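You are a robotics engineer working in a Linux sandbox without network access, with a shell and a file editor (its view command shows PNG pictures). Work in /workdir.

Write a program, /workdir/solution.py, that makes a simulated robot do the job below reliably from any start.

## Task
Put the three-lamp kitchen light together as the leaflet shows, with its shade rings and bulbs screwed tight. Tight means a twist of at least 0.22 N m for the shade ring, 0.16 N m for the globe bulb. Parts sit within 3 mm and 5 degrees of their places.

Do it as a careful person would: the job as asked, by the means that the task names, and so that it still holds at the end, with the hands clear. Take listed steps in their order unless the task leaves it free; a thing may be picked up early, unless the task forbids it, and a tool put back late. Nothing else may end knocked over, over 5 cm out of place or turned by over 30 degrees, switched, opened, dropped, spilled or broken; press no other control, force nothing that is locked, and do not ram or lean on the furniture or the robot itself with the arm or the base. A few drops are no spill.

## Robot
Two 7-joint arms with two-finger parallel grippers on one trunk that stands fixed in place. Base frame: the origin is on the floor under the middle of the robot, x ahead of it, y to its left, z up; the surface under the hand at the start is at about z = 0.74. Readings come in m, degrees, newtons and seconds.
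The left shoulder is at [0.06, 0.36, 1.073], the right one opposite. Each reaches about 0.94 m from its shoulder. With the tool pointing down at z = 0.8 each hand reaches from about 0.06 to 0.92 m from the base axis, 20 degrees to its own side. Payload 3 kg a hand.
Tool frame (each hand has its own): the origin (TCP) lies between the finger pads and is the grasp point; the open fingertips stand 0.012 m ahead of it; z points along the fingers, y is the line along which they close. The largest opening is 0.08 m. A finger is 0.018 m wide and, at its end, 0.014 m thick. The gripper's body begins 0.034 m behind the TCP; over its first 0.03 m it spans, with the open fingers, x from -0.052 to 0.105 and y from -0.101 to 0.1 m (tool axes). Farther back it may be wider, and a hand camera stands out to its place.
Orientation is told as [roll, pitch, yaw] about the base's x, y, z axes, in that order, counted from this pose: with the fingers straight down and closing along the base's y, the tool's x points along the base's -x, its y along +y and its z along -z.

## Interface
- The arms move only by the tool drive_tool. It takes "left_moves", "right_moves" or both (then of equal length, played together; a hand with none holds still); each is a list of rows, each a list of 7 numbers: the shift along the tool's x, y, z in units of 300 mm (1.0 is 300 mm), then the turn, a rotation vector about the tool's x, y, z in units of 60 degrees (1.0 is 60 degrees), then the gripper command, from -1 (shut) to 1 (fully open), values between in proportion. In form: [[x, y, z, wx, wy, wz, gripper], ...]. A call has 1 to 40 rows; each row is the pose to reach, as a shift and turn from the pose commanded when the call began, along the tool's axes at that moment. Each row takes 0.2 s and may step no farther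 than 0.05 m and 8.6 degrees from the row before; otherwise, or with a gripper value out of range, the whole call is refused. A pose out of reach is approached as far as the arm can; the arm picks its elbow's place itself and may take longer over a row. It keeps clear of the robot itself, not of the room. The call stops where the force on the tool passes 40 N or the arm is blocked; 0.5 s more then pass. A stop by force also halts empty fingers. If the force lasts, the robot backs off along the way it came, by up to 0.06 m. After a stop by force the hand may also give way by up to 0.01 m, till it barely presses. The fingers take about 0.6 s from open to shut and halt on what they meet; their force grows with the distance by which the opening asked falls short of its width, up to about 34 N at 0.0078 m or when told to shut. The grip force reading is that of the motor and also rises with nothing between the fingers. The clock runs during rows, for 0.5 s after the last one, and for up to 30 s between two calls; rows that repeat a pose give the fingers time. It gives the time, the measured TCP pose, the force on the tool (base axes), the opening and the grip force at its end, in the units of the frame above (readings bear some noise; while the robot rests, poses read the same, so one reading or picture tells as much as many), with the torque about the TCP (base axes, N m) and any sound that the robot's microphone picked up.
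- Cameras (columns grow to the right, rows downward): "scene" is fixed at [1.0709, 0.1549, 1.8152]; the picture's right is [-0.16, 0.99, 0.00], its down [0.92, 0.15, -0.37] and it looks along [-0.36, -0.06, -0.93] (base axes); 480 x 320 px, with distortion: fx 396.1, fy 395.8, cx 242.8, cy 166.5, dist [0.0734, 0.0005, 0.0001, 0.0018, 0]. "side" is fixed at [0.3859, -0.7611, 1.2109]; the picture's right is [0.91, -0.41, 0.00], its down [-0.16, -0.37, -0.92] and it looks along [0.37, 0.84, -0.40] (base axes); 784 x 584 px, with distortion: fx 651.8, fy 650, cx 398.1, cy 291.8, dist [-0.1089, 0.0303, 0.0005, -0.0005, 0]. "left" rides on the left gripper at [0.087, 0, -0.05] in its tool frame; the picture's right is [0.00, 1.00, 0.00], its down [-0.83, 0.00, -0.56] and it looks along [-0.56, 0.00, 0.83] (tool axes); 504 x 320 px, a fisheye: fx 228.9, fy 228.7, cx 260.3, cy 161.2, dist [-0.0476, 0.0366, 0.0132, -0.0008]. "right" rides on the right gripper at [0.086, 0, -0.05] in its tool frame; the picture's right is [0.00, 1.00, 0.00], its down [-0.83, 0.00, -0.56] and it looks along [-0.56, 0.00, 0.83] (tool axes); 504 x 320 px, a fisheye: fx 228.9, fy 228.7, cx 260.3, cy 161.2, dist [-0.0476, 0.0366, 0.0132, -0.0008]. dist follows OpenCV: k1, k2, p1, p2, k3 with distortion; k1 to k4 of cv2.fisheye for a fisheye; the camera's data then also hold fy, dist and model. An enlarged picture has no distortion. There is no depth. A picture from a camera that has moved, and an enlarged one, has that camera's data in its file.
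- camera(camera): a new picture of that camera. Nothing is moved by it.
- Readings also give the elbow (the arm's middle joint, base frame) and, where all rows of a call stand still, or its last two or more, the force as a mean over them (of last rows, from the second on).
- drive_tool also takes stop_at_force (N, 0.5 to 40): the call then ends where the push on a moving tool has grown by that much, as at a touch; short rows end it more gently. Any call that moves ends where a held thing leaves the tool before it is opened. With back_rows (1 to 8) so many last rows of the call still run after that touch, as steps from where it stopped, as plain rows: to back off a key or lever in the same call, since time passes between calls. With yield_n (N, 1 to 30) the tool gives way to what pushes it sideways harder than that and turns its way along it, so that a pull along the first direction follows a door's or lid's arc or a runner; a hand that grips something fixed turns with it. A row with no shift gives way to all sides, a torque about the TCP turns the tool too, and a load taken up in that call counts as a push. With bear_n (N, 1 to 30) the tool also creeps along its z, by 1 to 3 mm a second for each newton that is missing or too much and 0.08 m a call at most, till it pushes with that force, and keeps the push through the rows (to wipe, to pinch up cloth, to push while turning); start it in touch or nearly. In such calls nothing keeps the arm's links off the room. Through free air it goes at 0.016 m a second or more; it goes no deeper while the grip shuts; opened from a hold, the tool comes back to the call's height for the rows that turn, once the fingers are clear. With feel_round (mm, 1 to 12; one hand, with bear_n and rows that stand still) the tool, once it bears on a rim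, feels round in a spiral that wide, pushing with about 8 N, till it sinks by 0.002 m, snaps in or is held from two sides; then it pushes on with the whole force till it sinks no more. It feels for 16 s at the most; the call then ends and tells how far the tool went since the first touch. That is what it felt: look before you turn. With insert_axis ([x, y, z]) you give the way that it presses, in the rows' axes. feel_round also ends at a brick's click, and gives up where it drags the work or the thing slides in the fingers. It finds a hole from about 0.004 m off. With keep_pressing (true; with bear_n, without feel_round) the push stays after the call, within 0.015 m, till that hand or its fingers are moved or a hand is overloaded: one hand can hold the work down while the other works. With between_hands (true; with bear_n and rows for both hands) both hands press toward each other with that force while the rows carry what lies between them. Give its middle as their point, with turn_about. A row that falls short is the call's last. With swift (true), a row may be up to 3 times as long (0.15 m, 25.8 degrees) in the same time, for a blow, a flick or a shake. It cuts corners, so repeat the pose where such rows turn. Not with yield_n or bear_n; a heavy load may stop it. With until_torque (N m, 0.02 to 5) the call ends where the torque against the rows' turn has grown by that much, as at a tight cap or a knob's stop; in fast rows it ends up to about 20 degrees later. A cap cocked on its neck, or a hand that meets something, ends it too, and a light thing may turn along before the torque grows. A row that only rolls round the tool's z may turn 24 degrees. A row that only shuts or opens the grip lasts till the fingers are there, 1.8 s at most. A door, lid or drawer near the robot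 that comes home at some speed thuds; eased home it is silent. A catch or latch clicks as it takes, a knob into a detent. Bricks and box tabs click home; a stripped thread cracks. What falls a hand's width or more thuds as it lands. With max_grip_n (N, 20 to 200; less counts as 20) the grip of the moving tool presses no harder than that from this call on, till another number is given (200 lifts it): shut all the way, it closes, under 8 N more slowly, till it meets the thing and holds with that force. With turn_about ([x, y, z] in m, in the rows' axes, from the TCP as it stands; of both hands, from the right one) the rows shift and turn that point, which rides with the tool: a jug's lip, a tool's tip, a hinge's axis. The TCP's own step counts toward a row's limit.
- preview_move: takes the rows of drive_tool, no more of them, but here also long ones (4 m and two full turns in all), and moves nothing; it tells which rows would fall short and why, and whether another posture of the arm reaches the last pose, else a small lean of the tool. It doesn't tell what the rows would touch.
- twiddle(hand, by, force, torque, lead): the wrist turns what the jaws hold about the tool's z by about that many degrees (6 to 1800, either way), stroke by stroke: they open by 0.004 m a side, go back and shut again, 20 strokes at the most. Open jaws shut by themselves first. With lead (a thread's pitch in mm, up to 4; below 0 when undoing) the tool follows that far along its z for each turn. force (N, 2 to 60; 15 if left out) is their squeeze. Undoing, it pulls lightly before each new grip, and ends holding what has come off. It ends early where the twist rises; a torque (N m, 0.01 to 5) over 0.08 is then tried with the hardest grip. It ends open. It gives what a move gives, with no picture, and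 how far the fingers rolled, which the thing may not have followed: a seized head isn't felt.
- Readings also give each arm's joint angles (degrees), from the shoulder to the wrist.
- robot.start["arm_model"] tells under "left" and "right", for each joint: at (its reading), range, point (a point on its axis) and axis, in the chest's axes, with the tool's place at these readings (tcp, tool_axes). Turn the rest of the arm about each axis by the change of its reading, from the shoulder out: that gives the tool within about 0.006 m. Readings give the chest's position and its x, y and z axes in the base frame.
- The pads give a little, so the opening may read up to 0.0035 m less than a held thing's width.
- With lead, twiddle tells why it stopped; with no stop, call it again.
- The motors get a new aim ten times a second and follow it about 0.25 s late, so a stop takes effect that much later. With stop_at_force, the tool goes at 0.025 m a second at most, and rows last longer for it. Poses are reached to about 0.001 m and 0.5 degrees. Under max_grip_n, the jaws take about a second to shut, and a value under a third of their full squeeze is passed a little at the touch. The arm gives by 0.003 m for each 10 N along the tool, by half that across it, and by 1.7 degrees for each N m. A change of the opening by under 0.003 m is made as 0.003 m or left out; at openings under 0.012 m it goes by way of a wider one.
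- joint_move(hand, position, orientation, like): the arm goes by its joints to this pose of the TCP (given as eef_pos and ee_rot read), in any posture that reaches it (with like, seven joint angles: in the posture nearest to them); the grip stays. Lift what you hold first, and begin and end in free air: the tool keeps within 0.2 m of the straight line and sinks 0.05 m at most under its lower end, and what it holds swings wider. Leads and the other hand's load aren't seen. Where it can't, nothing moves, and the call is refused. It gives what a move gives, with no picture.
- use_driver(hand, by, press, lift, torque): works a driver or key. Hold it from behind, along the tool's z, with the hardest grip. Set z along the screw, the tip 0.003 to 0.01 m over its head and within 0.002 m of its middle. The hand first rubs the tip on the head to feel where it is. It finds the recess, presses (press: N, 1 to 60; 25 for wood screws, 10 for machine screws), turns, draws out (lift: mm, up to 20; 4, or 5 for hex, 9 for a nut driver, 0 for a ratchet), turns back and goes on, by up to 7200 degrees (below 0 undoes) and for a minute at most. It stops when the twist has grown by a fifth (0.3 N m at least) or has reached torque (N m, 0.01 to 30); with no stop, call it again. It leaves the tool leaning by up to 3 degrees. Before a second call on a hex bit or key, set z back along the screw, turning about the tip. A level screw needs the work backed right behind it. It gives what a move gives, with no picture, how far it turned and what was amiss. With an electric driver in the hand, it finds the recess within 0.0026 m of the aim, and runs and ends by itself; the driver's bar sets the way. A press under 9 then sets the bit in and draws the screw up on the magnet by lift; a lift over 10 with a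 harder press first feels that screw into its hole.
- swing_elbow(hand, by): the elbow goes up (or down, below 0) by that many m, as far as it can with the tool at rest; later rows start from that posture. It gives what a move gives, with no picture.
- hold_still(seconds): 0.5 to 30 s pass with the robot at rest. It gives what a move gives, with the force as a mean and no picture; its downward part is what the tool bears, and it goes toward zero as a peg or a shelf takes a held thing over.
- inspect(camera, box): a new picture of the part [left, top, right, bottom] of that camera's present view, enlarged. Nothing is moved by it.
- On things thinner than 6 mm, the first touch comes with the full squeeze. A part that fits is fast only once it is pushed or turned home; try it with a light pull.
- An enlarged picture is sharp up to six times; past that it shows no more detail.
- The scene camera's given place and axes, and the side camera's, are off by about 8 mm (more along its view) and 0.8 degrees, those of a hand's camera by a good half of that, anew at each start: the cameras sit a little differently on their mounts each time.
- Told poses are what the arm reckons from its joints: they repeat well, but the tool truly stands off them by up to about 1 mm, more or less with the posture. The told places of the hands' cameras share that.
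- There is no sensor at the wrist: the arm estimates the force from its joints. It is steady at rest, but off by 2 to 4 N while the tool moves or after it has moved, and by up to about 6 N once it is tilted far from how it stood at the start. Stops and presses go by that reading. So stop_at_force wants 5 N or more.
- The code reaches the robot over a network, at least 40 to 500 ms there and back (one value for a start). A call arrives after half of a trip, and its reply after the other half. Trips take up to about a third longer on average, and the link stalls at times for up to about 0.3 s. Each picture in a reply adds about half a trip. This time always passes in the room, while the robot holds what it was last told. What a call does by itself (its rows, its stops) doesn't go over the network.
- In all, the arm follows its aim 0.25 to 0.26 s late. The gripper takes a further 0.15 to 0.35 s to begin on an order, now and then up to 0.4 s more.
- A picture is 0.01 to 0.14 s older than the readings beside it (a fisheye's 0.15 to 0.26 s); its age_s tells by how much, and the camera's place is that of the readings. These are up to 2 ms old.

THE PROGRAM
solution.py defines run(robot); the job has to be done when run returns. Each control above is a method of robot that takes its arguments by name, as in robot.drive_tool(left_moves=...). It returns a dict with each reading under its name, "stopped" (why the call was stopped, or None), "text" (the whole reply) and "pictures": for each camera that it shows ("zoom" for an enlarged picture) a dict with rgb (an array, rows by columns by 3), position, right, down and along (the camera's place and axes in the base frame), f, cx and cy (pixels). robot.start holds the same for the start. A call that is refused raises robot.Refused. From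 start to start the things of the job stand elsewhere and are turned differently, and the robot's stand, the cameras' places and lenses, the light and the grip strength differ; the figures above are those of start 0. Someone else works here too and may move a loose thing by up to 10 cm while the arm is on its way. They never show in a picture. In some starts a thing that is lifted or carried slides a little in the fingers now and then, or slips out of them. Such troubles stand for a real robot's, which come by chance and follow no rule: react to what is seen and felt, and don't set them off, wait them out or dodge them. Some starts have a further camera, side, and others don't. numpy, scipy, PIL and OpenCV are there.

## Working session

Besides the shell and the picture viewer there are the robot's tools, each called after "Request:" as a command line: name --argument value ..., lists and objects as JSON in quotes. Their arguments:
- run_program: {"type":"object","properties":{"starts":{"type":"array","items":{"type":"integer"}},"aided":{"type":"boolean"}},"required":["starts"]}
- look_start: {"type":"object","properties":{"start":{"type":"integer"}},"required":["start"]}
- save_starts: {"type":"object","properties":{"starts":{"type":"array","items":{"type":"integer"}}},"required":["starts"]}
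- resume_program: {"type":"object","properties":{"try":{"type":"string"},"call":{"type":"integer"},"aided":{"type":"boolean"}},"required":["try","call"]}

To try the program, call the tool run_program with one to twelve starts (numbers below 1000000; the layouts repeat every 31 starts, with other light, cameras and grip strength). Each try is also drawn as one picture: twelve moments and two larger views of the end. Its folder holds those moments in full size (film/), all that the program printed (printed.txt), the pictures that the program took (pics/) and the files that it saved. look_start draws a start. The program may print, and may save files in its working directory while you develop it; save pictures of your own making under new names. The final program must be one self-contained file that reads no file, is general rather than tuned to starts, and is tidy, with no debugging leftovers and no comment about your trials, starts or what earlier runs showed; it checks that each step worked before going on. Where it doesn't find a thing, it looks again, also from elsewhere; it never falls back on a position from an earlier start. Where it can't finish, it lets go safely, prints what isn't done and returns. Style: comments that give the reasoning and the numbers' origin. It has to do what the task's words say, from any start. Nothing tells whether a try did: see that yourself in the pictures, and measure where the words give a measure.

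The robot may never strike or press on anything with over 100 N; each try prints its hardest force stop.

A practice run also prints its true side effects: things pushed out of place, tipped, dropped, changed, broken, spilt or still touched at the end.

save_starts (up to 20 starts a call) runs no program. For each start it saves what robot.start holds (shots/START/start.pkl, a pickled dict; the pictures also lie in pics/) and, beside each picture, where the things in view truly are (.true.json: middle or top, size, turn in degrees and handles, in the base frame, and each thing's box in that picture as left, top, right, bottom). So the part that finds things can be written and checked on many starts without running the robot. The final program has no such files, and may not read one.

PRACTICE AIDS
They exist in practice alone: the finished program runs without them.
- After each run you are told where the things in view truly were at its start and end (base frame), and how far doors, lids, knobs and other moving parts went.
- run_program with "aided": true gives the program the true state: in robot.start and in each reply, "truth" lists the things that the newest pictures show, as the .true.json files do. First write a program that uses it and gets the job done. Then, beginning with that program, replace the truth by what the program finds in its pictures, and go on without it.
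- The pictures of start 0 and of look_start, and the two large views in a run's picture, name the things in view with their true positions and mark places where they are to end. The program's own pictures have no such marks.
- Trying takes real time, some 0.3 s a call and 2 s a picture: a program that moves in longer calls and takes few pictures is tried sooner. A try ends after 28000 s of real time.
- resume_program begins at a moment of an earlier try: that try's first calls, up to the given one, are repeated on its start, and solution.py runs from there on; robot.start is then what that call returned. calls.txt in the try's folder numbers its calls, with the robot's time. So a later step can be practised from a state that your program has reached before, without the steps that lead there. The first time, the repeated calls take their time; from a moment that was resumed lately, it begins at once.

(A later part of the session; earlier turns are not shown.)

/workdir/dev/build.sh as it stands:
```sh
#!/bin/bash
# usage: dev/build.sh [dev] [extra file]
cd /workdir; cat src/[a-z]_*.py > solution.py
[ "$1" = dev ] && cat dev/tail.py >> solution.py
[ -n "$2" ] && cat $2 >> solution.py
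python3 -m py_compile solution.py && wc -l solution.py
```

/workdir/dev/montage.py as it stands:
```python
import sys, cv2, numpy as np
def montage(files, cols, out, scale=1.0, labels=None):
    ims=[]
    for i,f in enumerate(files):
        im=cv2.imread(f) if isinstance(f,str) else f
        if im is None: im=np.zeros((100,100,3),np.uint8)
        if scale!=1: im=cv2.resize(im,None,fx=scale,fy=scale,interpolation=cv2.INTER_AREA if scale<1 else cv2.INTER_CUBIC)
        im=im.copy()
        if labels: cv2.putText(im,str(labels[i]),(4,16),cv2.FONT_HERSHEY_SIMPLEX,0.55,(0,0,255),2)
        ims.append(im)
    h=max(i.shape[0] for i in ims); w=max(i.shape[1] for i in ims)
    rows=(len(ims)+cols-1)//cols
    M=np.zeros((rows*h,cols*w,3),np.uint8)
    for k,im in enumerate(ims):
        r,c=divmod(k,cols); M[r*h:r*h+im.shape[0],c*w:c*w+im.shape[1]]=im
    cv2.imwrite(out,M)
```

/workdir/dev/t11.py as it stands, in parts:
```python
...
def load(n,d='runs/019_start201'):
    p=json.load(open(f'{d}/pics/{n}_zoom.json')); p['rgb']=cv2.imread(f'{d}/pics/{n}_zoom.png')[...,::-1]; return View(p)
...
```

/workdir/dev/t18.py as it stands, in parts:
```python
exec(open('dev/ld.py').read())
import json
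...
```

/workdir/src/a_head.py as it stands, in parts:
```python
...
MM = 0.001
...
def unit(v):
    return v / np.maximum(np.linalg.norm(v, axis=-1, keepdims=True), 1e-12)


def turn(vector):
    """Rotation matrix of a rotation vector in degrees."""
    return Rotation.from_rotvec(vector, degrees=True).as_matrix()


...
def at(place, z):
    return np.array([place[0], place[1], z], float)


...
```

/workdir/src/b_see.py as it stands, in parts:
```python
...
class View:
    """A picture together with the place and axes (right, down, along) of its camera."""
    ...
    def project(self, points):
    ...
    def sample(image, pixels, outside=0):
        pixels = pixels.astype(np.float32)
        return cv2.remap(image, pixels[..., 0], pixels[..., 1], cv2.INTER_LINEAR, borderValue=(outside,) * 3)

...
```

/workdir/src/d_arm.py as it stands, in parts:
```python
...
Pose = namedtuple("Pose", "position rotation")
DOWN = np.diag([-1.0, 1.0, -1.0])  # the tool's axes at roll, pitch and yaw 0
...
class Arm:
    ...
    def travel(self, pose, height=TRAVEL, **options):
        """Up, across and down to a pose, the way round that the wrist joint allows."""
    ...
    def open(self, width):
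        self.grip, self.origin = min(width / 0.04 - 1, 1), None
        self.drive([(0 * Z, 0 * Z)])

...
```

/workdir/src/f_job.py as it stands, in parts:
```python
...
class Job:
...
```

Request:
run_program --starts '[232,234,247,241,243,245,237,239,217,220,223,226]' --aided true

```text
start 232: the program ran to its end; ended at 935 s after 445 calls; force stops 0; side effects: none; picture: runs/024_start232/film.png
truly, at the start (base frame, m): three-lamp light bar middle [0.832, 0.125, 0.793], turned -75.0 degrees; brass sleeve middle [0.617, 0.351, 0.757], turned -74.0 degrees; barn shade middle [0.657, 0.515, 0.757], turned -89.0 degrees; brass sleeve middle [0.608, 0.274, 0.757], turned -103.0 degrees; barn shade middle [0.905, 0.484, 0.757], turned -114.0 degrees; brass sleeve middle [0.638, 0.176, 0.757], turned -65.0 degrees; barn shade middle [0.848, -0.236, 0.757], turned -83.0 degrees; shade ring middle [0.621, 0.093, 0.748], turned -93.0 degrees; globe bulb middle [0.655, -0.203, 0.783], turned -80.0 degrees; shade ring middle [0.671, 0.011, 0.748], turned -56.0 degrees; globe bulb middle [0.666, -0.267, 0.783], turned -80.0 degrees; shade ring middle [0.606, -0.093, 0.748], turned -95.0 degrees; globe bulb middle [0.677, -0.331, 0.783], turned -80.0 degrees; bulb holder card middle [0.666, -0.267, 0.752], turned -80.0 degrees
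truly, at the end (base frame, m): three-lamp light bar middle [0.78, 0.159, 0.793], turned -100.0 degrees; brass sleeve middle [0.808, 0.322, 0.811], turned -78.0 degrees; barn shade middle [0.78, 0.159, 0.846], turned -118.0 degrees; brass sleeve middle [0.779, 0.159, 0.811], turned -103.0 degrees; barn shade middle [0.806, 0.322, 0.846], turned -128.0 degrees; brass sleeve middle [0.751, -0.004, 0.811], turned -53.0 degrees; barn shade middle [0.751, -0.004, 0.846], turned -118.0 degrees; shade ring middle [0.78, 0.159, 0.839], turned 80.0 degrees; globe bulb middle [0.808, 0.322, 0.862], turned -35.0 degrees; shade ring middle [0.808, 0.322, 0.839], turned 99.0 degrees; globe bulb middle [0.78, 0.159, 0.862], turned -45.0 degrees; shade ring middle [0.751, -0.003, 0.839], turned 40.0 degrees; globe bulb middle [0.751, -0.003, 0.862], turned -55.0 degrees; bulb holder card middle [0.666, -0.267, 0.752], turned -80.0 degrees
101 Setback: the left arm was stopped: stopped in row 5 (left hand): the held thing left the tool; the commanded pose is now the measured one
132 Setback: the left arm was stopped: stopped in row 5 (left hand): the held thing left the tool; the commanded pose is now the measured one
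317 Setback: the left arm was stopped: stopped in row 4 (left hand): the held thing left the tool; the commanded pose is now the measured one
935 The light is assembled, with rings and bulbs tight.

start 234: the program ran to its end; ended at 819 s after 390 calls; force stops 0; side effects: none; picture: runs/024_start234/film.png
truly, at the start (base frame, m): three-lamp light bar middle [0.77, 0.124, 0.793], turned -97.0 degrees; brass sleeve middle [0.64, 0.331, 0.757], turned -90.0 degrees; barn shade middle [0.655, 0.46, 0.757], turned -81.0 degrees; brass sleeve middle [0.644, 0.243, 0.757], turned -100.0 degrees; barn shade middle [0.845, 0.491, 0.757], turned -88.0 degrees; brass sleeve middle [0.601, 0.168, 0.757], turned -88.0 degrees; barn shade middle [0.872, -0.244, 0.757], turned -62.0 degrees; shade ring middle [0.619, 0.09, 0.748], turned -91.0 degrees; globe bulb middle [0.66, -0.196, 0.783], turned -79.0 degrees; shade ring middle [0.639, 0.015, 0.748], turned -94.0 degrees; globe bulb middle [0.672, -0.26, 0.783], turned -79.0 degrees; shade ring middle [0.65, -0.077, 0.748], turned -88.0 degrees; globe bulb middle [0.684, -0.324, 0.783], turned -79.0 degrees; bulb holder card middle [0.672, -0.26, 0.752], turned -79.0 degrees
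truly, at the end (base frame, m): three-lamp light bar middle [0.795, 0.173, 0.793], turned -105.0 degrees; brass sleeve middle [0.837, 0.333, 0.811], turned -131.0 degrees; barn shade middle [0.794, 0.173, 0.846], turned -105.0 degrees; brass sleeve middle [0.753, 0.013, 0.811], turned -169.0 degrees; barn shade middle [0.837, 0.333, 0.846], turned -103.0 degrees; brass sleeve middle [0.796, 0.173, 0.811], turned -71.0 degrees; barn shade middle [0.753, 0.013, 0.846], turned -6.0 degrees; shade ring middle [0.795, 0.173, 0.839], turned 90.0 degrees; globe bulb middle [0.837, 0.333, 0.862], turned -46.0 degrees; shade ring middle [0.837, 0.333, 0.839], turned 90.0 degrees; globe bulb middle [0.795, 0.173, 0.862], turned -33.0 degrees; shade ring middle [0.753, 0.014, 0.839], turned 73.0 degrees; globe bulb middle [0.753, 0.014, 0.862], turned -54.0 degrees; bulb holder card middle [0.672, -0.26, 0.752], turned -79.0 degrees
818 The light is assembled, with rings and bulbs tight.

start 247: the program ran to its end; ended at 846 s after 423 calls; force stops 0; side effects: none; picture: runs/024_start247/film.png
truly, at the start (base frame, m): three-lamp light bar middle [0.789, 0.096, 0.793], turned -91.0 degrees; brass sleeve middle [0.61, 0.339, 0.757], turned -96.0 degrees; barn shade middle [0.659, 0.483, 0.757], turned -77.0 degrees; brass sleeve middle [0.621, 0.27, 0.757], turned -93.0 degrees; barn shade middle [0.865, 0.501, 0.757], turned -65.0 degrees; brass sleeve middle [0.649, 0.19, 0.757], turned -71.0 degrees; barn shade middle [0.93, -0.281, 0.757], turned -86.0 degrees; shade ring middle [0.635, 0.11, 0.748], turned -75.0 degrees; globe bulb middle [0.709, -0.226, 0.783], turned -93.0 degrees; shade ring middle [0.597, 0.003, 0.748], turned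 -79.0 degrees; globe bulb middle [0.705, -0.291, 0.783], turned -93.0 degrees; shade ring middle [0.639, -0.094, 0.748], turned -57.0 degrees; globe bulb middle [0.702, -0.356, 0.783], turned -93.0 degrees; bulb holder card middle [0.705, -0.291, 0.752], turned -93.0 degrees
truly, at the end (base frame, m): three-lamp light bar middle [0.768, 0.15, 0.793], turned -97.0 degrees; brass sleeve middle [0.768, 0.149, 0.811], turned -69.0 degrees; barn shade middle [0.768, 0.151, 0.846], turned -101.0 degrees; brass sleeve middle [0.789, 0.313, 0.811], turned -89.0 degrees; barn shade middle [0.789, 0.313, 0.846], turned -83.0 degrees; brass sleeve middle [0.748, -0.014, 0.811], turned -45.0 degrees; barn shade middle [0.748, -0.015, 0.846], turned -66.0 degrees; shade ring middle [0.768, 0.15, 0.839], turned 79.0 degrees; globe bulb middle [0.789, 0.313, 0.862], turned -25.0 degrees; shade ring middle [0.789, 0.313, 0.839], turned 116.0 degrees; globe bulb middle [0.768, 0.15, 0.862], turned -109.0 degrees; shade ring middle [0.748, -0.014, 0.839], turned 50.0 degrees; globe bulb middle [0.748, -0.014, 0.862], turned -66.0 degrees; bulb holder card middle [0.706, -0.291, 0.752], turned -93.0 degrees
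846 The light is assembled, with rings and bulbs tight.

start 241: the program ran to its end; ended at 776 s after 428 calls; force stops 0; side effects: none; picture: runs/024_start241/film.png
truly, at the start (base frame, m): three-lamp light bar middle [0.759, 0.13, 0.793], turned -90.0 degrees; brass sleeve middle [0.666, 0.362, 0.757], turned -85.0 degrees; barn shade middle [0.649, 0.486, 0.757], turned -95.0 degrees; brass sleeve middle [0.64, 0.241, 0.757], turned -89.0 degrees; barn shade middle [0.92, 0.471, 0.757], turned -121.0 degrees; brass sleeve middle [0.635, 0.175, 0.757], turned -90.0 degrees; barn shade middle [0.863, -0.286, 0.757], turned -121.0 degrees; shade ring middle [0.668, 0.097, 0.748], turned -78.0 degrees; globe bulb middle [0.612, -0.202, 0.783], turned -65.0 degrees; shade ring middle [0.594, -0.001, 0.748], turned -93.0 degrees; globe bulb middle [0.639, -0.261, 0.783], turned -65.0 degrees; shade ring middle [0.594, -0.083, 0.748], turned -106.0 degrees; globe bulb middle [0.666, -0.32, 0.783], turned -65.0 degrees; bulb holder card middle [0.639, -0.261, 0.752], turned -65.0 degrees; leaflet middle [0.967, 0.13, 0.873], turned -85.0 degrees
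truly, at the end (base frame, m): three-lamp light bar middle [0.75, 0.15, 0.793], turned -90.0 degrees; brass sleeve middle [0.749, -0.015, 0.811], turned -78.0 degrees; barn shade middle [0.749, 0.15, 0.846], turned -119.0 degrees; brass sleeve middle [0.751, 0.15, 0.811], turned -16.0 degrees; barn shade middle [0.751, 0.315, 0.846], turned -128.0 degrees; brass sleeve middle [0.752, 0.315, 0.811], turned -71.0 degrees; barn shade middle [0.749, -0.016, 0.846], turned -75.0 degrees; shade ring middle [0.75, 0.15, 0.839], turned 39.0 degrees; globe bulb middle [0.752, 0.315, 0.862], turned -68.0 degrees; shade ring middle [0.752, 0.315, 0.839], turned 102.0 degrees; globe bulb middle [0.75, 0.15, 0.862], turned -35.0 degrees; shade ring middle [0.749, -0.015, 0.839], turned 39.0 degrees; globe bulb middle [0.749, -0.015, 0.862], turned -43.0 degrees; bulb holder card middle [0.639, -0.261, 0.752], turned -65.0 degrees
776 The light is assembled, with rings and bulbs tight.

start 243: the program ran to its end; ended at 870 s after 403 calls; force stops 0; side effects: none; picture: runs/024_start243/film.png
truly, at the start (base frame, m): three-lamp light bar middle [0.812, 0.128, 0.793], turned -94.0 degrees; brass sleeve middle [0.629, 0.324, 0.757], turned -80.0 degrees; barn shade middle [0.669, 0.458, 0.757], turned -96.0 degrees; brass sleeve middle [0.709, 0.191, 0.757], turned -82.0 degrees; barn shade middle [0.84, 0.462, 0.757], turned -90.0 degrees; brass sleeve middle [0.602, 0.208, 0.757], turned -112.0 degrees; barn shade middle [0.837, -0.227, 0.757], turned -66.0 degrees; shade ring middle [0.678, 0.089, 0.748], turned -93.0 degrees; globe bulb middle [0.654, -0.175, 0.783], turned -101.0 degrees; shade ring middle [0.601, 0.046, 0.748], turned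 -99.0 degrees; globe bulb middle [0.641, -0.238, 0.783], turned -101.0 degrees; shade ring middle [0.585, -0.062, 0.748], turned -92.0 degrees; globe bulb middle [0.628, -0.302, 0.783], turned -101.0 degrees; bulb holder card middle [0.641, -0.238, 0.752], turned -101.0 degrees
truly, at the end (base frame, m): three-lamp light bar middle [0.789, 0.134, 0.793], turned -106.0 degrees; brass sleeve middle [0.835, 0.293, 0.811], turned -81.0 degrees; barn shade middle [0.788, 0.135, 0.846], turned -120.0 degrees; brass sleeve middle [0.743, -0.025, 0.811], turned -91.0 degrees; barn shade middle [0.835, 0.292, 0.846], turned -106.0 degrees; brass sleeve middle [0.789, 0.135, 0.811], turned -114.0 degrees; barn shade middle [0.742, -0.025, 0.846], turned -72.0 degrees; shade ring middle [0.835, 0.293, 0.839], turned 114.0 degrees; globe bulb middle [0.835, 0.293, 0.862], turned -34.0 degrees; shade ring middle [0.789, 0.134, 0.839], turned 114.0 degrees; globe bulb middle [0.789, 0.134, 0.862], turned -49.0 degrees; shade ring middle [0.743, -0.024, 0.839], turned 79.0 degrees; globe bulb middle [0.743, -0.024, 0.862], turned -80.0 degrees; bulb holder card middle [0.641, -0.238, 0.752], turned -101.0 degrees
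870 The light is assembled, with rings and bulbs tight.

start 245: the program ran to its end; ended at 776 s after 416 calls; force stops 0; side effects: none; picture: runs/024_start245/film.png
truly, at the start (base frame, m): three-lamp light bar middle [0.812, 0.123, 0.793], turned -81.0 degrees; brass sleeve middle [0.627, 0.327, 0.757], turned -93.0 degrees; barn shade middle [0.657, 0.48, 0.757], turned -82.0 degrees; brass sleeve middle [0.644, 0.246, 0.757], turned -78.0 degrees; barn shade middle [0.944, 0.475, 0.757], turned -111.0 degrees; brass sleeve middle [0.653, 0.17, 0.757], turned -109.0 degrees; barn shade middle [0.843, -0.307, 0.757], turned -97.0 degrees; shade ring middle [0.602, 0.087, 0.748], turned -74.0 degrees; globe bulb middle [0.674, -0.179, 0.783], turned -106.0 degrees; shade ring middle [0.684, 0.037, 0.748], turned -104.0 degrees; globe bulb middle [0.656, -0.241, 0.783], turned -106.0 degrees; shade ring middle [0.693, -0.081, 0.748], turned -93.0 degrees; globe bulb middle [0.638, -0.304, 0.783], turned -106.0 degrees; bulb holder card middle [0.656, -0.241, 0.752], turned -106.0 degrees
truly, at the end (base frame, m): three-lamp light bar middle [0.792, 0.143, 0.793], turned -105.0 degrees; brass sleeve middle [0.791, 0.143, 0.811], turned -107.0 degrees; barn shade middle [0.791, 0.144, 0.846], turned -116.0 degrees; brass sleeve middle [0.748, -0.017, 0.811], turned -72.0 degrees; barn shade middle [0.835, 0.302, 0.846], turned -127.0 degrees; brass sleeve middle [0.835, 0.302, 0.811], turned -51.0 degrees; barn shade middle [0.748, -0.016, 0.846], turned -98.0 degrees; shade ring middle [0.792, 0.143, 0.839], turned 74.0 degrees; globe bulb middle [0.836, 0.302, 0.862], turned -39.0 degrees; shade ring middle [0.836, 0.302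, 0.839], turned 103.0 degrees; globe bulb middle [0.792, 0.143, 0.862], turned -48.0 degrees; shade ring middle [0.748, -0.016, 0.839], turned 108.0 degrees; globe bulb middle [0.748, -0.016, 0.862], turned -84.0 degrees; bulb holder card middle [0.656, -0.241, 0.752], turned -106.0 degrees
81 Setback: the sleeve is no longer where it was
776 The light is assembled, with rings and bulbs tight.

start 237: the program ran to its end; ended at 865 s after 397 calls; force stops 0; side effects: none; picture: runs/024_start237/film.png
truly, at the start (base frame, m): three-lamp light bar middle [0.784, 0.129, 0.793], turned -93.0 degrees; brass sleeve middle [0.629, 0.335, 0.757], turned -90.0 degrees; barn shade middle [0.662, 0.478, 0.757], turned -79.0 degrees; brass sleeve middle [0.655, 0.245, 0.757], turned -108.0 degrees; barn shade middle [0.874, 0.475, 0.757], turned -112.0 degrees; brass sleeve middle [0.631, 0.167, 0.757], turned -79.0 degrees; barn shade middle [0.844, -0.275, 0.757], turned -59.0 degrees; shade ring middle [0.608, 0.086, 0.748], turned -95.0 degrees; globe bulb middle [0.645, -0.161, 0.783], turned -106.0 degrees; shade ring middle [0.622, 0.002, 0.748], turned -97.0 degrees; globe bulb middle [0.627, -0.224, 0.783], turned -106.0 degrees; shade ring middle [0.64, -0.075, 0.748], turned -90.0 degrees; globe bulb middle [0.609, -0.286, 0.783], turned -106.0 degrees; bulb holder card middle [0.627, -0.224, 0.752], turned -106.0 degrees
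truly, at the end (base frame, m): three-lamp light bar middle [0.795, 0.155, 0.793], turned -105.0 degrees; brass sleeve middle [0.795, 0.155, 0.811], turned -103.0 degrees; barn shade middle [0.794, 0.155, 0.846], turned -104.0 degrees; brass sleeve middle [0.752, -0.004, 0.811], turned -78.0 degrees; barn shade middle [0.838, 0.314, 0.846], turned -128.0 degrees; brass sleeve middle [0.839, 0.315, 0.811], turned -22.0 degrees; barn shade middle [0.751, -0.004, 0.846], turned -39.0 degrees; shade ring middle [0.839, 0.314, 0.839], turned 98.0 degrees; globe bulb middle [0.839, 0.314, 0.862], turned -32.0 degrees; shade ring middle [0.752, -0.004, 0.839], turned 58.0 degrees; globe bulb middle [0.795, 0.155, 0.862], turned -52.0 degrees; shade ring middle [0.795, 0.155, 0.839], turned 143.0 degrees; globe bulb middle [0.752, -0.004, 0.862], turned -86.0 degrees; bulb holder card middle [0.627, -0.224, 0.752], turned -106.0 degrees
865 The light is assembled, with rings and bulbs tight.

start 239: the program ran to its end; ended at 567 s after 260 calls; force stops 0; side effects: none; picture: runs/024_start239/film.png
truly, at the start (base frame, m): three-lamp light bar middle [0.815, 0.1, 0.793], turned -81.0 degrees; brass sleeve middle [0.609, 0.353, 0.757], turned -63.0 degrees; barn shade middle [0.671, 0.491, 0.757], turned -94.0 degrees; brass sleeve middle [0.685, 0.322, 0.757], turned -78.0 degrees; barn shade middle [0.936, 0.443, 0.757], turned -73.0 degrees; brass sleeve middle [0.685, 0.198, 0.757], turned -74.0 degrees; barn shade middle [0.894, -0.235, 0.757], turned -80.0 degrees; shade ring middle [0.606, 0.121, 0.748], turned -85.0 degrees; globe bulb middle [0.6, -0.175, 0.783], turned -92.0 degrees; shade ring middle [0.601, 0.005, 0.748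], turned -62.0 degrees; globe bulb middle [0.598, -0.24, 0.783], turned -92.0 degrees; shade ring middle [0.68, -0.034, 0.748], turned -90.0 degrees; globe bulb middle [0.595, -0.305, 0.783], turned -92.0 degrees; bulb holder card middle [0.598, -0.24, 0.752], turned -92.0 degrees
truly, at the end (base frame, m): three-lamp light bar middle [0.788, 0.135, 0.793], turned -106.0 degrees; brass sleeve middle [0.788, 0.135, 0.811], turned -80.0 degrees; barn shade middle [0.787, 0.135, 0.846], turned -120.0 degrees; brass sleeve middle [0.832, 0.293, 0.811], turned -80.0 degrees; barn shade middle [0.832, 0.293, 0.846], turned -84.0 degrees; brass sleeve middle [0.743, -0.024, 0.811], turned -90.0 degrees; barn shade middle [0.743, -0.024, 0.846], turned -64.0 degrees; shade ring middle [0.743, -0.024, 0.839], turned 86.0 degrees; globe bulb middle [0.6, -0.175, 0.783], turned -92.0 degrees; shade ring middle [0.657, -0.065, 0.748], turned -62.0 degrees; globe bulb middle [0.598, -0.24, 0.783], turned -92.0 degrees; shade ring middle [0.788, 0.135, 0.839], turned 97.0 degrees; globe bulb middle [0.595, -0.305, 0.783], turned -92.0 degrees; bulb holder card middle [0.598, -0.24, 0.752], turned -92.0 degrees
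290 Setback: the ring is not in the fingers (opening 0.0 mm)
492 Setback: no ring is to be seen that a hand can take
507 Setback: no ring is to be seen that a hand can take
519 Setback: no ring is to be seen that a hand can take
532 Setback: no ring is to be seen that a hand can take
545 Setback: no ring is to be seen that a hand can take
558 Setback: no ring is to be seen that a hand can take
558 Could not assemble: a step failed six times
566 Not done: left ring, left bulb, middle bulb, right bulb

start 217: the program ran to its end; ended at 1013 s after 482 calls; force stops 0; side effects: none; picture: runs/024_start217/film.png
truly, at the start (base frame, m): three-lamp light bar middle [0.808, 0.13, 0.793], turned -97.0 degrees; brass sleeve middle [0.586, 0.347, 0.757], turned -84.0 degrees; barn shade middle [0.654, 0.502, 0.757], turned -98.0 degrees; brass sleeve middle [0.67, 0.304, 0.757], turned -80.0 degrees; barn shade middle [0.882, 0.467, 0.757], turned -100.0 degrees; brass sleeve middle [0.627, 0.211, 0.757], turned -104.0 degrees; barn shade middle [0.824, -0.265, 0.757], turned -90.0 degrees; shade ring middle [0.643, 0.09, 0.748], turned -109.0 degrees; globe bulb middle [0.683, -0.223, 0.783], turned -98.0 degrees; shade ring middle [0.658, 0.007, 0.748], turned -90.0 degrees; globe bulb middle [0.674, -0.287, 0.783], turned -98.0 degrees; shade ring middle [0.631, -0.099, 0.748], turned -108.0 degrees; globe bulb middle [0.665, -0.352, 0.783], turned -98.0 degrees; bulb holder card middle [0.674, -0.287, 0.752], turned -98.0 degrees
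truly, at the end (base frame, m): three-lamp light bar middle [0.793, 0.146, 0.793], turned -106.0 degrees; brass sleeve middle [0.793, 0.145, 0.811], turned -99.0 degrees; barn shade middle [0.793, 0.146, 0.846], turned -126.0 degrees; brass sleeve middle [0.748, -0.013, 0.811], turned -109.0 degrees; barn shade middle [0.838, 0.304, 0.846], turned -108.0 degrees; brass sleeve middle [0.839, 0.304, 0.811], turned -94.0 degrees; barn shade middle [0.748, -0.014, 0.846], turned -120.0 degrees; shade ring middle [0.793, 0.146, 0.839], turned 65.0 degrees; globe bulb middle [0.839, 0.304, 0.862], turned -36.0 degrees; shade ring middle [0.839, 0.304, 0.839], turned 75.0 degrees; globe bulb middle [0.793, 0.146, 0.862], turned -121.0 degrees; shade ring middle [0.748, -0.013, 0.839], turned 34.0 degrees; globe bulb middle [0.748, -0.013, 0.862], turned -80.0 degrees; bulb holder card middle [0.674, -0.287, 0.752], turned -98.0 degrees
1013 The light is assembled, with rings and bulbs tight.

start 220: the program ran to its end; ended at 834 s after 380 calls; force stops 0; side effects: none; picture: runs/024_start220/film.png
truly, at the start (base frame, m): three-lamp light bar middle [0.788, 0.097, 0.793], turned -79.0 degrees; brass sleeve middle [0.641, 0.334, 0.757], turned -89.0 degrees; barn shade middle [0.653, 0.47, 0.757], turned -82.0 degrees; brass sleeve middle [0.616, 0.256, 0.757], turned -109.0 degrees; barn shade middle [0.841, 0.471, 0.757], turned -75.0 degrees; brass sleeve middle [0.622, 0.176, 0.757], turned -91.0 degrees; barn shade middle [0.778, -0.26, 0.757], turned -57.0 degrees; shade ring middle [0.634, 0.084, 0.748], turned -89.0 degrees; globe bulb middle [0.61, -0.19, 0.783], turned -94.0 degrees; shade ring middle [0.616, -0.001, 0.748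], turned -88.0 degrees; globe bulb middle [0.605, -0.255, 0.783], turned -94.0 degrees; shade ring middle [0.649, -0.1, 0.748], turned -107.0 degrees; globe bulb middle [0.6, -0.32, 0.783], turned -94.0 degrees; bulb holder card middle [0.605, -0.255, 0.752], turned -94.0 degrees
truly, at the end (base frame, m): three-lamp light bar middle [0.784, 0.156, 0.793], turned -100.0 degrees; brass sleeve middle [0.814, 0.318, 0.811], turned -89.0 degrees; barn shade middle [0.784, 0.156, 0.846], turned -111.0 degrees; brass sleeve middle [0.785, 0.156, 0.811], turned -157.0 degrees; barn shade middle [0.814, 0.318, 0.846], turned -83.0 degrees; brass sleeve middle [0.755, -0.007, 0.811], turned -77.0 degrees; barn shade middle [0.755, -0.007, 0.846], turned -75.0 degrees; shade ring middle [0.784, 0.156, 0.839], turned 81.0 degrees; globe bulb middle [0.813, 0.318, 0.862], turned -29.0 degrees; shade ring middle [0.813, 0.318, 0.839], turned 88.0 degrees; globe bulb middle [0.784, 0.156, 0.862], turned -50.0 degrees; shade ring middle [0.755, -0.007, 0.839], turned 16.0 degrees; globe bulb middle [0.755, -0.007, 0.862], turned -72.0 degrees; bulb holder card middle [0.605, -0.255, 0.752], turned -94.0 degrees
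834 The light is assembled, with rings and bulbs tight.

start 223: the program ran to its end; ended at 781 s after 402 calls; force stops 0; side effects: none; picture: runs/024_start223/film.png
truly, at the start (base frame, m): three-lamp light bar middle [0.809, 0.119, 0.793], turned -90.0 degrees; brass sleeve middle [0.702, 0.322, 0.757], turned -79.0 degrees; barn shade middle [0.663, 0.463, 0.757], turned -78.0 degrees; brass sleeve middle [0.616, 0.259, 0.757], turned -108.0 degrees; barn shade middle [0.936, 0.49, 0.757], turned -88.0 degrees; brass sleeve middle [0.723, 0.138, 0.757], turned -85.0 degrees; barn shade middle [0.871, -0.29, 0.757], turned -71.0 degrees; shade ring middle [0.634, 0.175, 0.748], turned -79.0 degrees; globe bulb middle [0.678, -0.19, 0.783], turned -110.0 degrees; shade ring middle [0.608, 0.069, 0.748], turned -73.0 degrees; globe bulb middle [0.657, -0.251, 0.783], turned -110.0 degrees; shade ring middle [0.605, -0.042, 0.748], turned -111.0 degrees; globe bulb middle [0.635, -0.312, 0.783], turned -110.0 degrees; bulb holder card middle [0.657, -0.251, 0.752], turned -110.0 degrees
truly, at the end (base frame, m): three-lamp light bar middle [0.794, 0.144, 0.793], turned -106.0 degrees; brass sleeve middle [0.839, 0.303, 0.811], turned -80.0 degrees; barn shade middle [0.793, 0.144, 0.846], turned -102.0 degrees; brass sleeve middle [0.794, 0.144, 0.811], turned -102.0 degrees; barn shade middle [0.838, 0.303, 0.846], turned -104.0 degrees; brass sleeve middle [0.749, -0.015, 0.811], turned -102.0 degrees; barn shade middle [0.749, -0.014, 0.846], turned -53.0 degrees; shade ring middle [0.794, 0.144, 0.839], turned 94.0 degrees; globe bulb middle [0.839, 0.303, 0.862], turned -43.0 degrees; shade ring middle [0.839, 0.303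, 0.839], turned 88.0 degrees; globe bulb middle [0.794, 0.144, 0.862], turned -44.0 degrees; shade ring middle [0.749, -0.015, 0.839], turned 34.0 degrees; globe bulb middle [0.749, -0.015, 0.862], turned -88.0 degrees; bulb holder card middle [0.657, -0.251, 0.752], turned -110.0 degrees
422 Setback: the ring is no longer where it was
781 The light is assembled, with rings and bulbs tight.

start 226: the program ran to its end; ended at 937 s after 423 calls; force stops 0; side effects: none; picture: runs/024_start226/film.png
truly, at the start (base frame, m): three-lamp light bar middle [0.779, 0.125, 0.793], turned -86.0 degrees; brass sleeve middle [0.665, 0.342, 0.757], turned -116.0 degrees; barn shade middle [0.665, 0.505, 0.757], turned -88.0 degrees; brass sleeve middle [0.6, 0.247, 0.757], turned -105.0 degrees; barn shade middle [0.929, 0.421, 0.757], turned -93.0 degrees; brass sleeve middle [0.676, 0.247, 0.757], turned -73.0 degrees; barn shade middle [0.84, -0.295, 0.757], turned -90.0 degrees; shade ring middle [0.673, 0.149, 0.748], turned -114.0 degrees; globe bulb middle [0.691, -0.175, 0.783], turned -106.0 degrees; shade ring middle [0.603, 0.012, 0.748], turned -59.0 degrees; globe bulb middle [0.673, -0.237, 0.783], turned -106.0 degrees; shade ring middle [0.668, -0.085, 0.748], turned -86.0 degrees; globe bulb middle [0.654, -0.3, 0.783], turned -106.0 degrees; bulb holder card middle [0.673, -0.237, 0.752], turned -106.0 degrees
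truly, at the end (base frame, m): three-lamp light bar middle [0.761, 0.189, 0.793], turned -96.0 degrees; brass sleeve middle [0.778, 0.354, 0.811], turned -115.0 degrees; barn shade middle [0.761, 0.19, 0.846], turned -116.0 degrees; brass sleeve middle [0.761, 0.19, 0.811], turned -108.0 degrees; barn shade middle [0.776, 0.354, 0.846], turned -80.0 degrees; brass sleeve middle [0.745, 0.025, 0.811], turned -77.0 degrees; barn shade middle [0.745, 0.025, 0.846], turned -93.0 degrees; shade ring middle [0.761, 0.189, 0.839], turned 15.0 degrees; globe bulb middle [0.777, 0.353, 0.862], turned -31.0 degrees; shade ring middle [0.777, 0.353, 0.839], turned 107.0 degrees; globe bulb middle [0.761, 0.189, 0.862], turned -40.0 degrees; shade ring middle [0.745, 0.025, 0.839], turned 95.0 degrees; globe bulb middle [0.745, 0.025, 0.862], turned -83.0 degrees; bulb holder card middle [0.673, -0.237, 0.752], turned -106.0 degrees
937 The light is assembled, with rings and bulbs tight.
```

```bash
cd /workdir && grep -n "PRINT\|> " runs/024_start239/log.txt | awk -F: '$1>0' | sed -n '1,400p' | awk '{ if ($2+0>235 && $2+0<330) print }' | cut -c1-160; echo; awk '$1+0>268 && $1+0<292' runs/024_start239/log.txt | cut -c1-230
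```

```text
165: 235.8 > put_on left shade[-1 72 35] 1
172: 248.3 > look_at_socket left shade 1
174: 250.2  fit shade v121 <genexpr> sup 0.42 d [1.0 -1.4 6.5] ax [-0.5 1.9] dT[1.0 -1.3 -2.5] tilt 0
175: 250.2  fit shade v121 <genexpr> sup 0.53 d [-1.3 1.0 0.4] ax [0.7 0.1] dT[-0.8 0.6 0.4] tilt 0
176: 250.2  fit shade v121 <genexpr> sup 0.56 d [-1.4 1.3 -8.2] ax [1.0 -0.3] dT[-0.9 0.7 0.8] tilt 0
177: 250.2 > install shade 0
178: 250.2 > take left shade[934 440 740]
184: 262.2 > put_on left shade[0 73 35] 0
191: 273.8 > look_at_socket left shade 0
193: 275.7  fit shade v134 <genexpr> sup 0.38 d [1.7 -0.9 7.5] ax [-0.9 1.3] dT[2.1 -1.1 -1.5] tilt 0
194: 275.7  fit shade v134 <genexpr> sup 0.53 d [-0.6 0.5 0.5] ax [0.1 0.2] dT[0.1 -0.1 0.5] tilt 0
195: 275.7  fit shade v134 <genexpr> sup 0.42 d [-1.0 0.5 -7.9] ax [0.2 -0.1] dT[-0.3 -0.1 1.1] tilt 0
196: 275.7 > install ring 2
197: 275.7 > take left ring[600 2 740]
204: 290.3 PRINT Setback: the ring is not in the fingers (opening 0.0 mm)
205: 290.3 > let_go
208: 293.5 > survey
219: 305.6 > install ring 2
220: 305.6 > take left ring[606 120 740]
225: 317.2 > put_on left ring[0 -0 15] 2
232: 327.2 > screw left ring 2 -0.003

 270.2   c131 l n5 {'stop_at_force': 7} [763.2 300.1 868.3] [0.1 -0.1 -95.0] J [12 41 -9 89 8 50 -94] F [-0.3 1.0 -2.4] Tz -0.04 w 2.0 36.8  
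 272.4   c132 l n1  [763.2 300.1 868.4] [0.1 -0.1 -95.0] J [12 41 -9 89 8 50 -94] F [-0.4 1.0 -1.5] Tz -0.04 w 20.0 0.0  
 273.8 > look_at_socket left shade 0
 273.8   c133 l n5  [763.0 300.2 903.2] [0.1 -0.1 -95.0] J [12 38 -9 88 7 54 -94] F [0.0 1.1 -2.0] Tz -0.22 w 20.0 0.0  
 275.7  fit shade v134 <genexpr> sup 0.38 d [1.7 -0.9 7.5] ax [-0.9 1.3] dT[2.1 -1.1 -1.5] tilt 0
 275.7  fit shade v134 <genexpr> sup 0.53 d [-0.6 0.5 0.5] ax [0.1 0.2] dT[0.1 -0.1 0.5] tilt 0
 275.7  fit shade v134 <genexpr> sup 0.42 d [-1.0 0.5 -7.9] ax [0.2 -0.1] dT[-0.3 -0.1 1.1] tilt 0
 275.7 > install ring 2
 275.7 > take left ring[600 2 740]
 275.7   c135 l n5  [763.0 299.9 939.8] [0.1 -0.1 -95.0] J [12 36 -9 87 6 58 -94] F [-1.1 -0.3 -1.1] Tz -0.08 w 68.3 0.0  
 278.2   c136 l n5  [762.6 300.1 939.7] [-0.1 -0.2 11.2] J [26 38 -27 87 19 59 6] F [-0.1 0.5 -1.1] Tz -0.07 w 68.3 0.1  
 280.1   c137 l n18  [599.4 2.7 810.0] [0.1 0.1 -21.6] J [47 39 -14 104 14 39 3] F [-0.8 -0.1 0.6] Tz 0.02 w 68.3 0.0  
 284.6  search ring v138 take sup 0.81 d [0.0 3.2 0.0] ax [0.0 0.0] dT[-1.0 0.2 0.0] tilt 0
 284.6   c139 l n5 {'stop_at_force': 7} [600.5 5.6 754.9] [0.1 0.1 -21.6] J [46 46 -14 102 17 34 1] F [-0.9 -0.6 -0.7] Tz -0.06 w 68.3 0.0  
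 288.5   c140 l n1 {'max_grip_n': 200} [600.3 5.6 754.6] [0.1 0.1 -21.6] J [46 46 -14 102 17 34 1] F [-0.7 0.0 -1.2] Tz -0.15 w 0.0 28.6  
 290.3 PRINT Setback: the ring is not in the fingers (opening 0.0 mm)
 290.3 > let_go
 290.3   c141 l n1  [600.3 5.6 754.6] [0.1 0.1 -21.6] J [46 46 -14 102 17 34 1] F [-0.7 0.0 -1.2] Tz -0.15 w 16.0 0.1  
```

View /workdir/runs/024_start239/film.png

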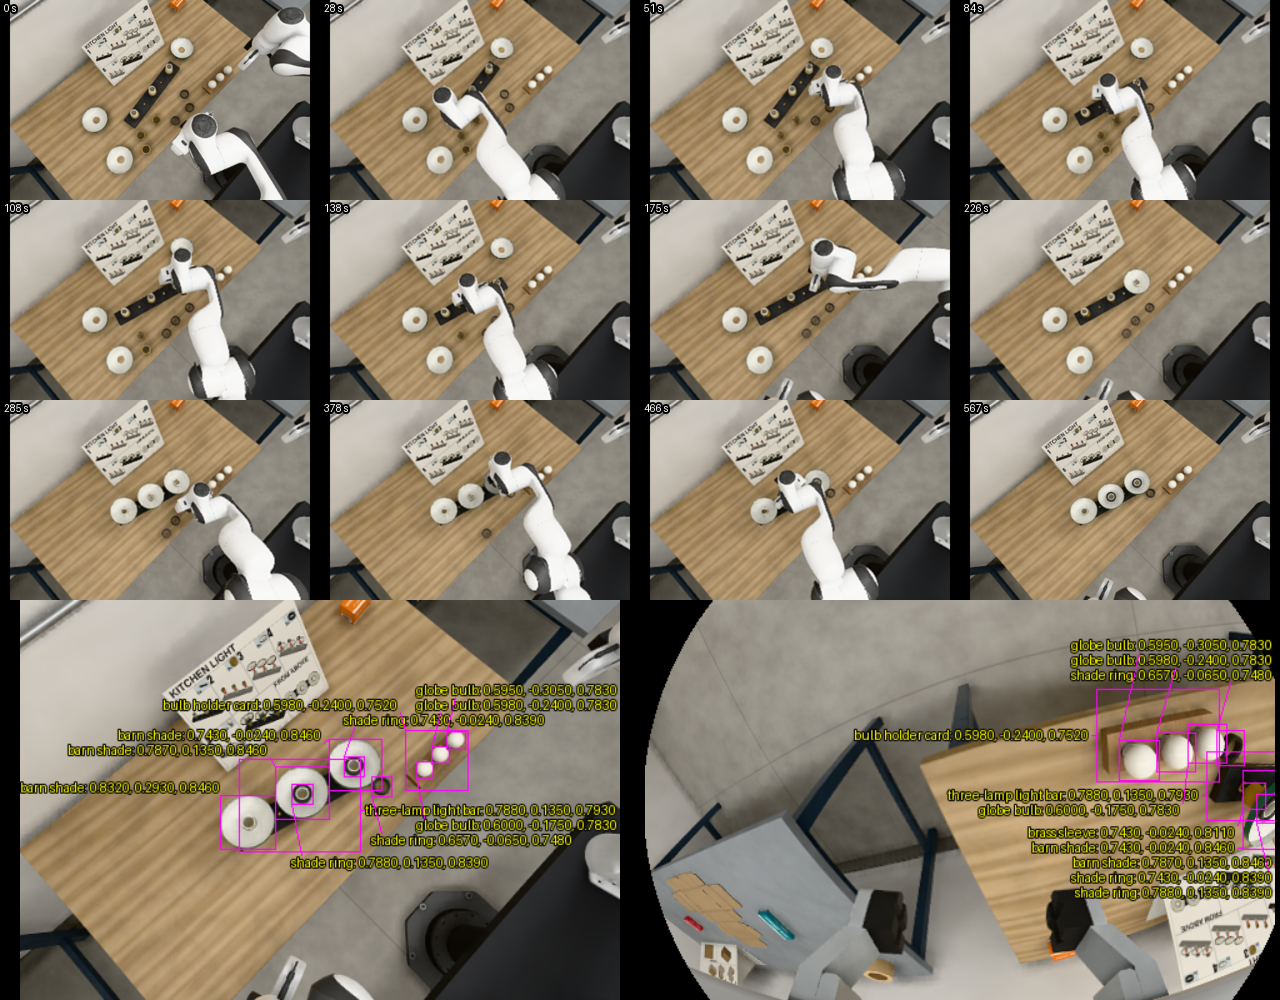

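```bash
cd /workdir && cat > dev/x_hand.py <<'E'
def _assemble(s):
    arm=s.right; cam=arm.robot.start['pictures']['side']; eye=np.array(cam['position'])
    P=np.array([0.55,-0.3,1.12]); d=unit(at(P-eye,0)); yaw=np.degrees(np.arctan2(d[1],d[0]))
    for n,(a,g) in enumerate([(yaw-90,-1),(yaw-180,1)]):
        arm.grip=g; arm.travel(Pose(P,turn(a*Z)@DOWN))
        c=View(cam).project(arm.position+0.07*Z); box=[int(v) for v in (*(c-190),*(c+190))]
        box=[max(box[0],0),max(box[1],0),box[2],box[3]]
        pic=arm.robot.inspect(camera='side',box=box)['pictures']['zoom']
        _pk.dump((pic,arm.position,arm.rotation),open(f'hand{n}.pkl','wb'))
    arm.grip=1
Job.assemble=_assemble
E
dev/build.sh dev dev/x_hand.py
```

```text
1246 solution.py
```

Request:
run_program --starts '[0]' --aided true

```text
start 0: the program ran to its end; ended at 15 s after 8 calls; force stops 0; side effects: none; picture: runs/025_start0/film.png
truly, at the start (base frame, m): three-lamp light bar middle [0.808, 0.13, 0.793], turned -97.0 degrees; brass sleeve middle [0.586, 0.347, 0.757], turned -84.0 degrees; barn shade middle [0.654, 0.502, 0.757], turned -98.0 degrees; brass sleeve middle [0.67, 0.304, 0.757], turned -80.0 degrees; barn shade middle [0.882, 0.467, 0.757], turned -100.0 degrees; brass sleeve middle [0.627, 0.211, 0.757], turned -104.0 degrees; barn shade middle [0.824, -0.265, 0.757], turned -90.0 degrees; shade ring middle [0.643, 0.09, 0.748], turned -109.0 degrees; globe bulb middle [0.683, -0.223, 0.783], turned -98.0 degrees; shade ring middle [0.658, 0.007, 0.748], turned -90.0 degrees; globe bulb middle [0.674, -0.287, 0.783], turned -98.0 degrees; shade ring middle [0.631, -0.099, 0.748], turned -108.0 degrees; globe bulb middle [0.665, -0.352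, 0.783], turned -98.0 degrees; bulb holder card middle [0.674, -0.287, 0.752], turned -98.0 degrees
truly, at the end (base frame, m): three-lamp light bar middle [0.808, 0.13, 0.793], turned -97.0 degrees; brass sleeve middle [0.586, 0.347, 0.757], turned -84.0 degrees; barn shade middle [0.654, 0.502, 0.757], turned -98.0 degrees; brass sleeve middle [0.67, 0.304, 0.757], turned -80.0 degrees; barn shade middle [0.882, 0.467, 0.757], turned -100.0 degrees; brass sleeve middle [0.627, 0.211, 0.757], turned -104.0 degrees; barn shade middle [0.824, -0.265, 0.757], turned -90.0 degrees; shade ring middle [0.643, 0.09, 0.748], turned -109.0 degrees; globe bulb middle [0.683, -0.223, 0.783], turned -98.0 degrees; shade ring middle [0.658, 0.007, 0.748], turned -90.0 degrees; globe bulb middle [0.674, -0.287, 0.783], turned -98.0 degrees; shade ring middle [0.631, -0.099, 0.748], turned -108.0 degrees; globe bulb middle [0.665, -0.352, 0.783], turned -98.0 degrees; bulb holder card middle [0.674, -0.287, 0.752], turned -98.0 degrees
15 Not done: left sleeve, middle sleeve, right sleeve, left shade, middle shade, right shade, left ring, middle ring, right ring, left bulb, middle bulb,
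```

```bash
cd /workdir && cat > dev/t19.py <<'E'
exec(open('dev/ld.py').read())
ims=[]
for n in (0,1):
    pic,P,R=pickle.load(open(f'runs/025_start0/hand{n}.pkl','rb')); V=View(pic); ax=R[:,0] if n==0 else R[:,1]
    u,z=np.meshgrid(np.arange(-130,130,0.4),np.arange(-220,30,0.4))
    px=V.project(P+u[...,None]*MM*ax+z[...,None]*MM*R[:,2])
    im=np.ascontiguousarray(V.sample(pic['rgb'],px)[...,::-1])
    for a in range(-120,130,20):
        x=int((a+130)/.4); cv2.line(im,(x,0),(x,624),(0,255,255) if a==0 else (0,160,0),1); cv2.putText(im,str(a),(x+1,620),0,.35,(0,0,255),1)
    for b in range(-220,30,20):
        y=int((b+220)/.4); cv2.line(im,(0,y),(649,y),(0,255,255) if b==0 else (0,160,0),1); cv2.putText(im,str(b),(1,y-2),0,.35,(0,0,255),1)
    ims.append(im)
cv2.imwrite('tmp/hand.png',np.hstack(ims))
E
python3 dev/t19.py
```

```text
(no output)
```

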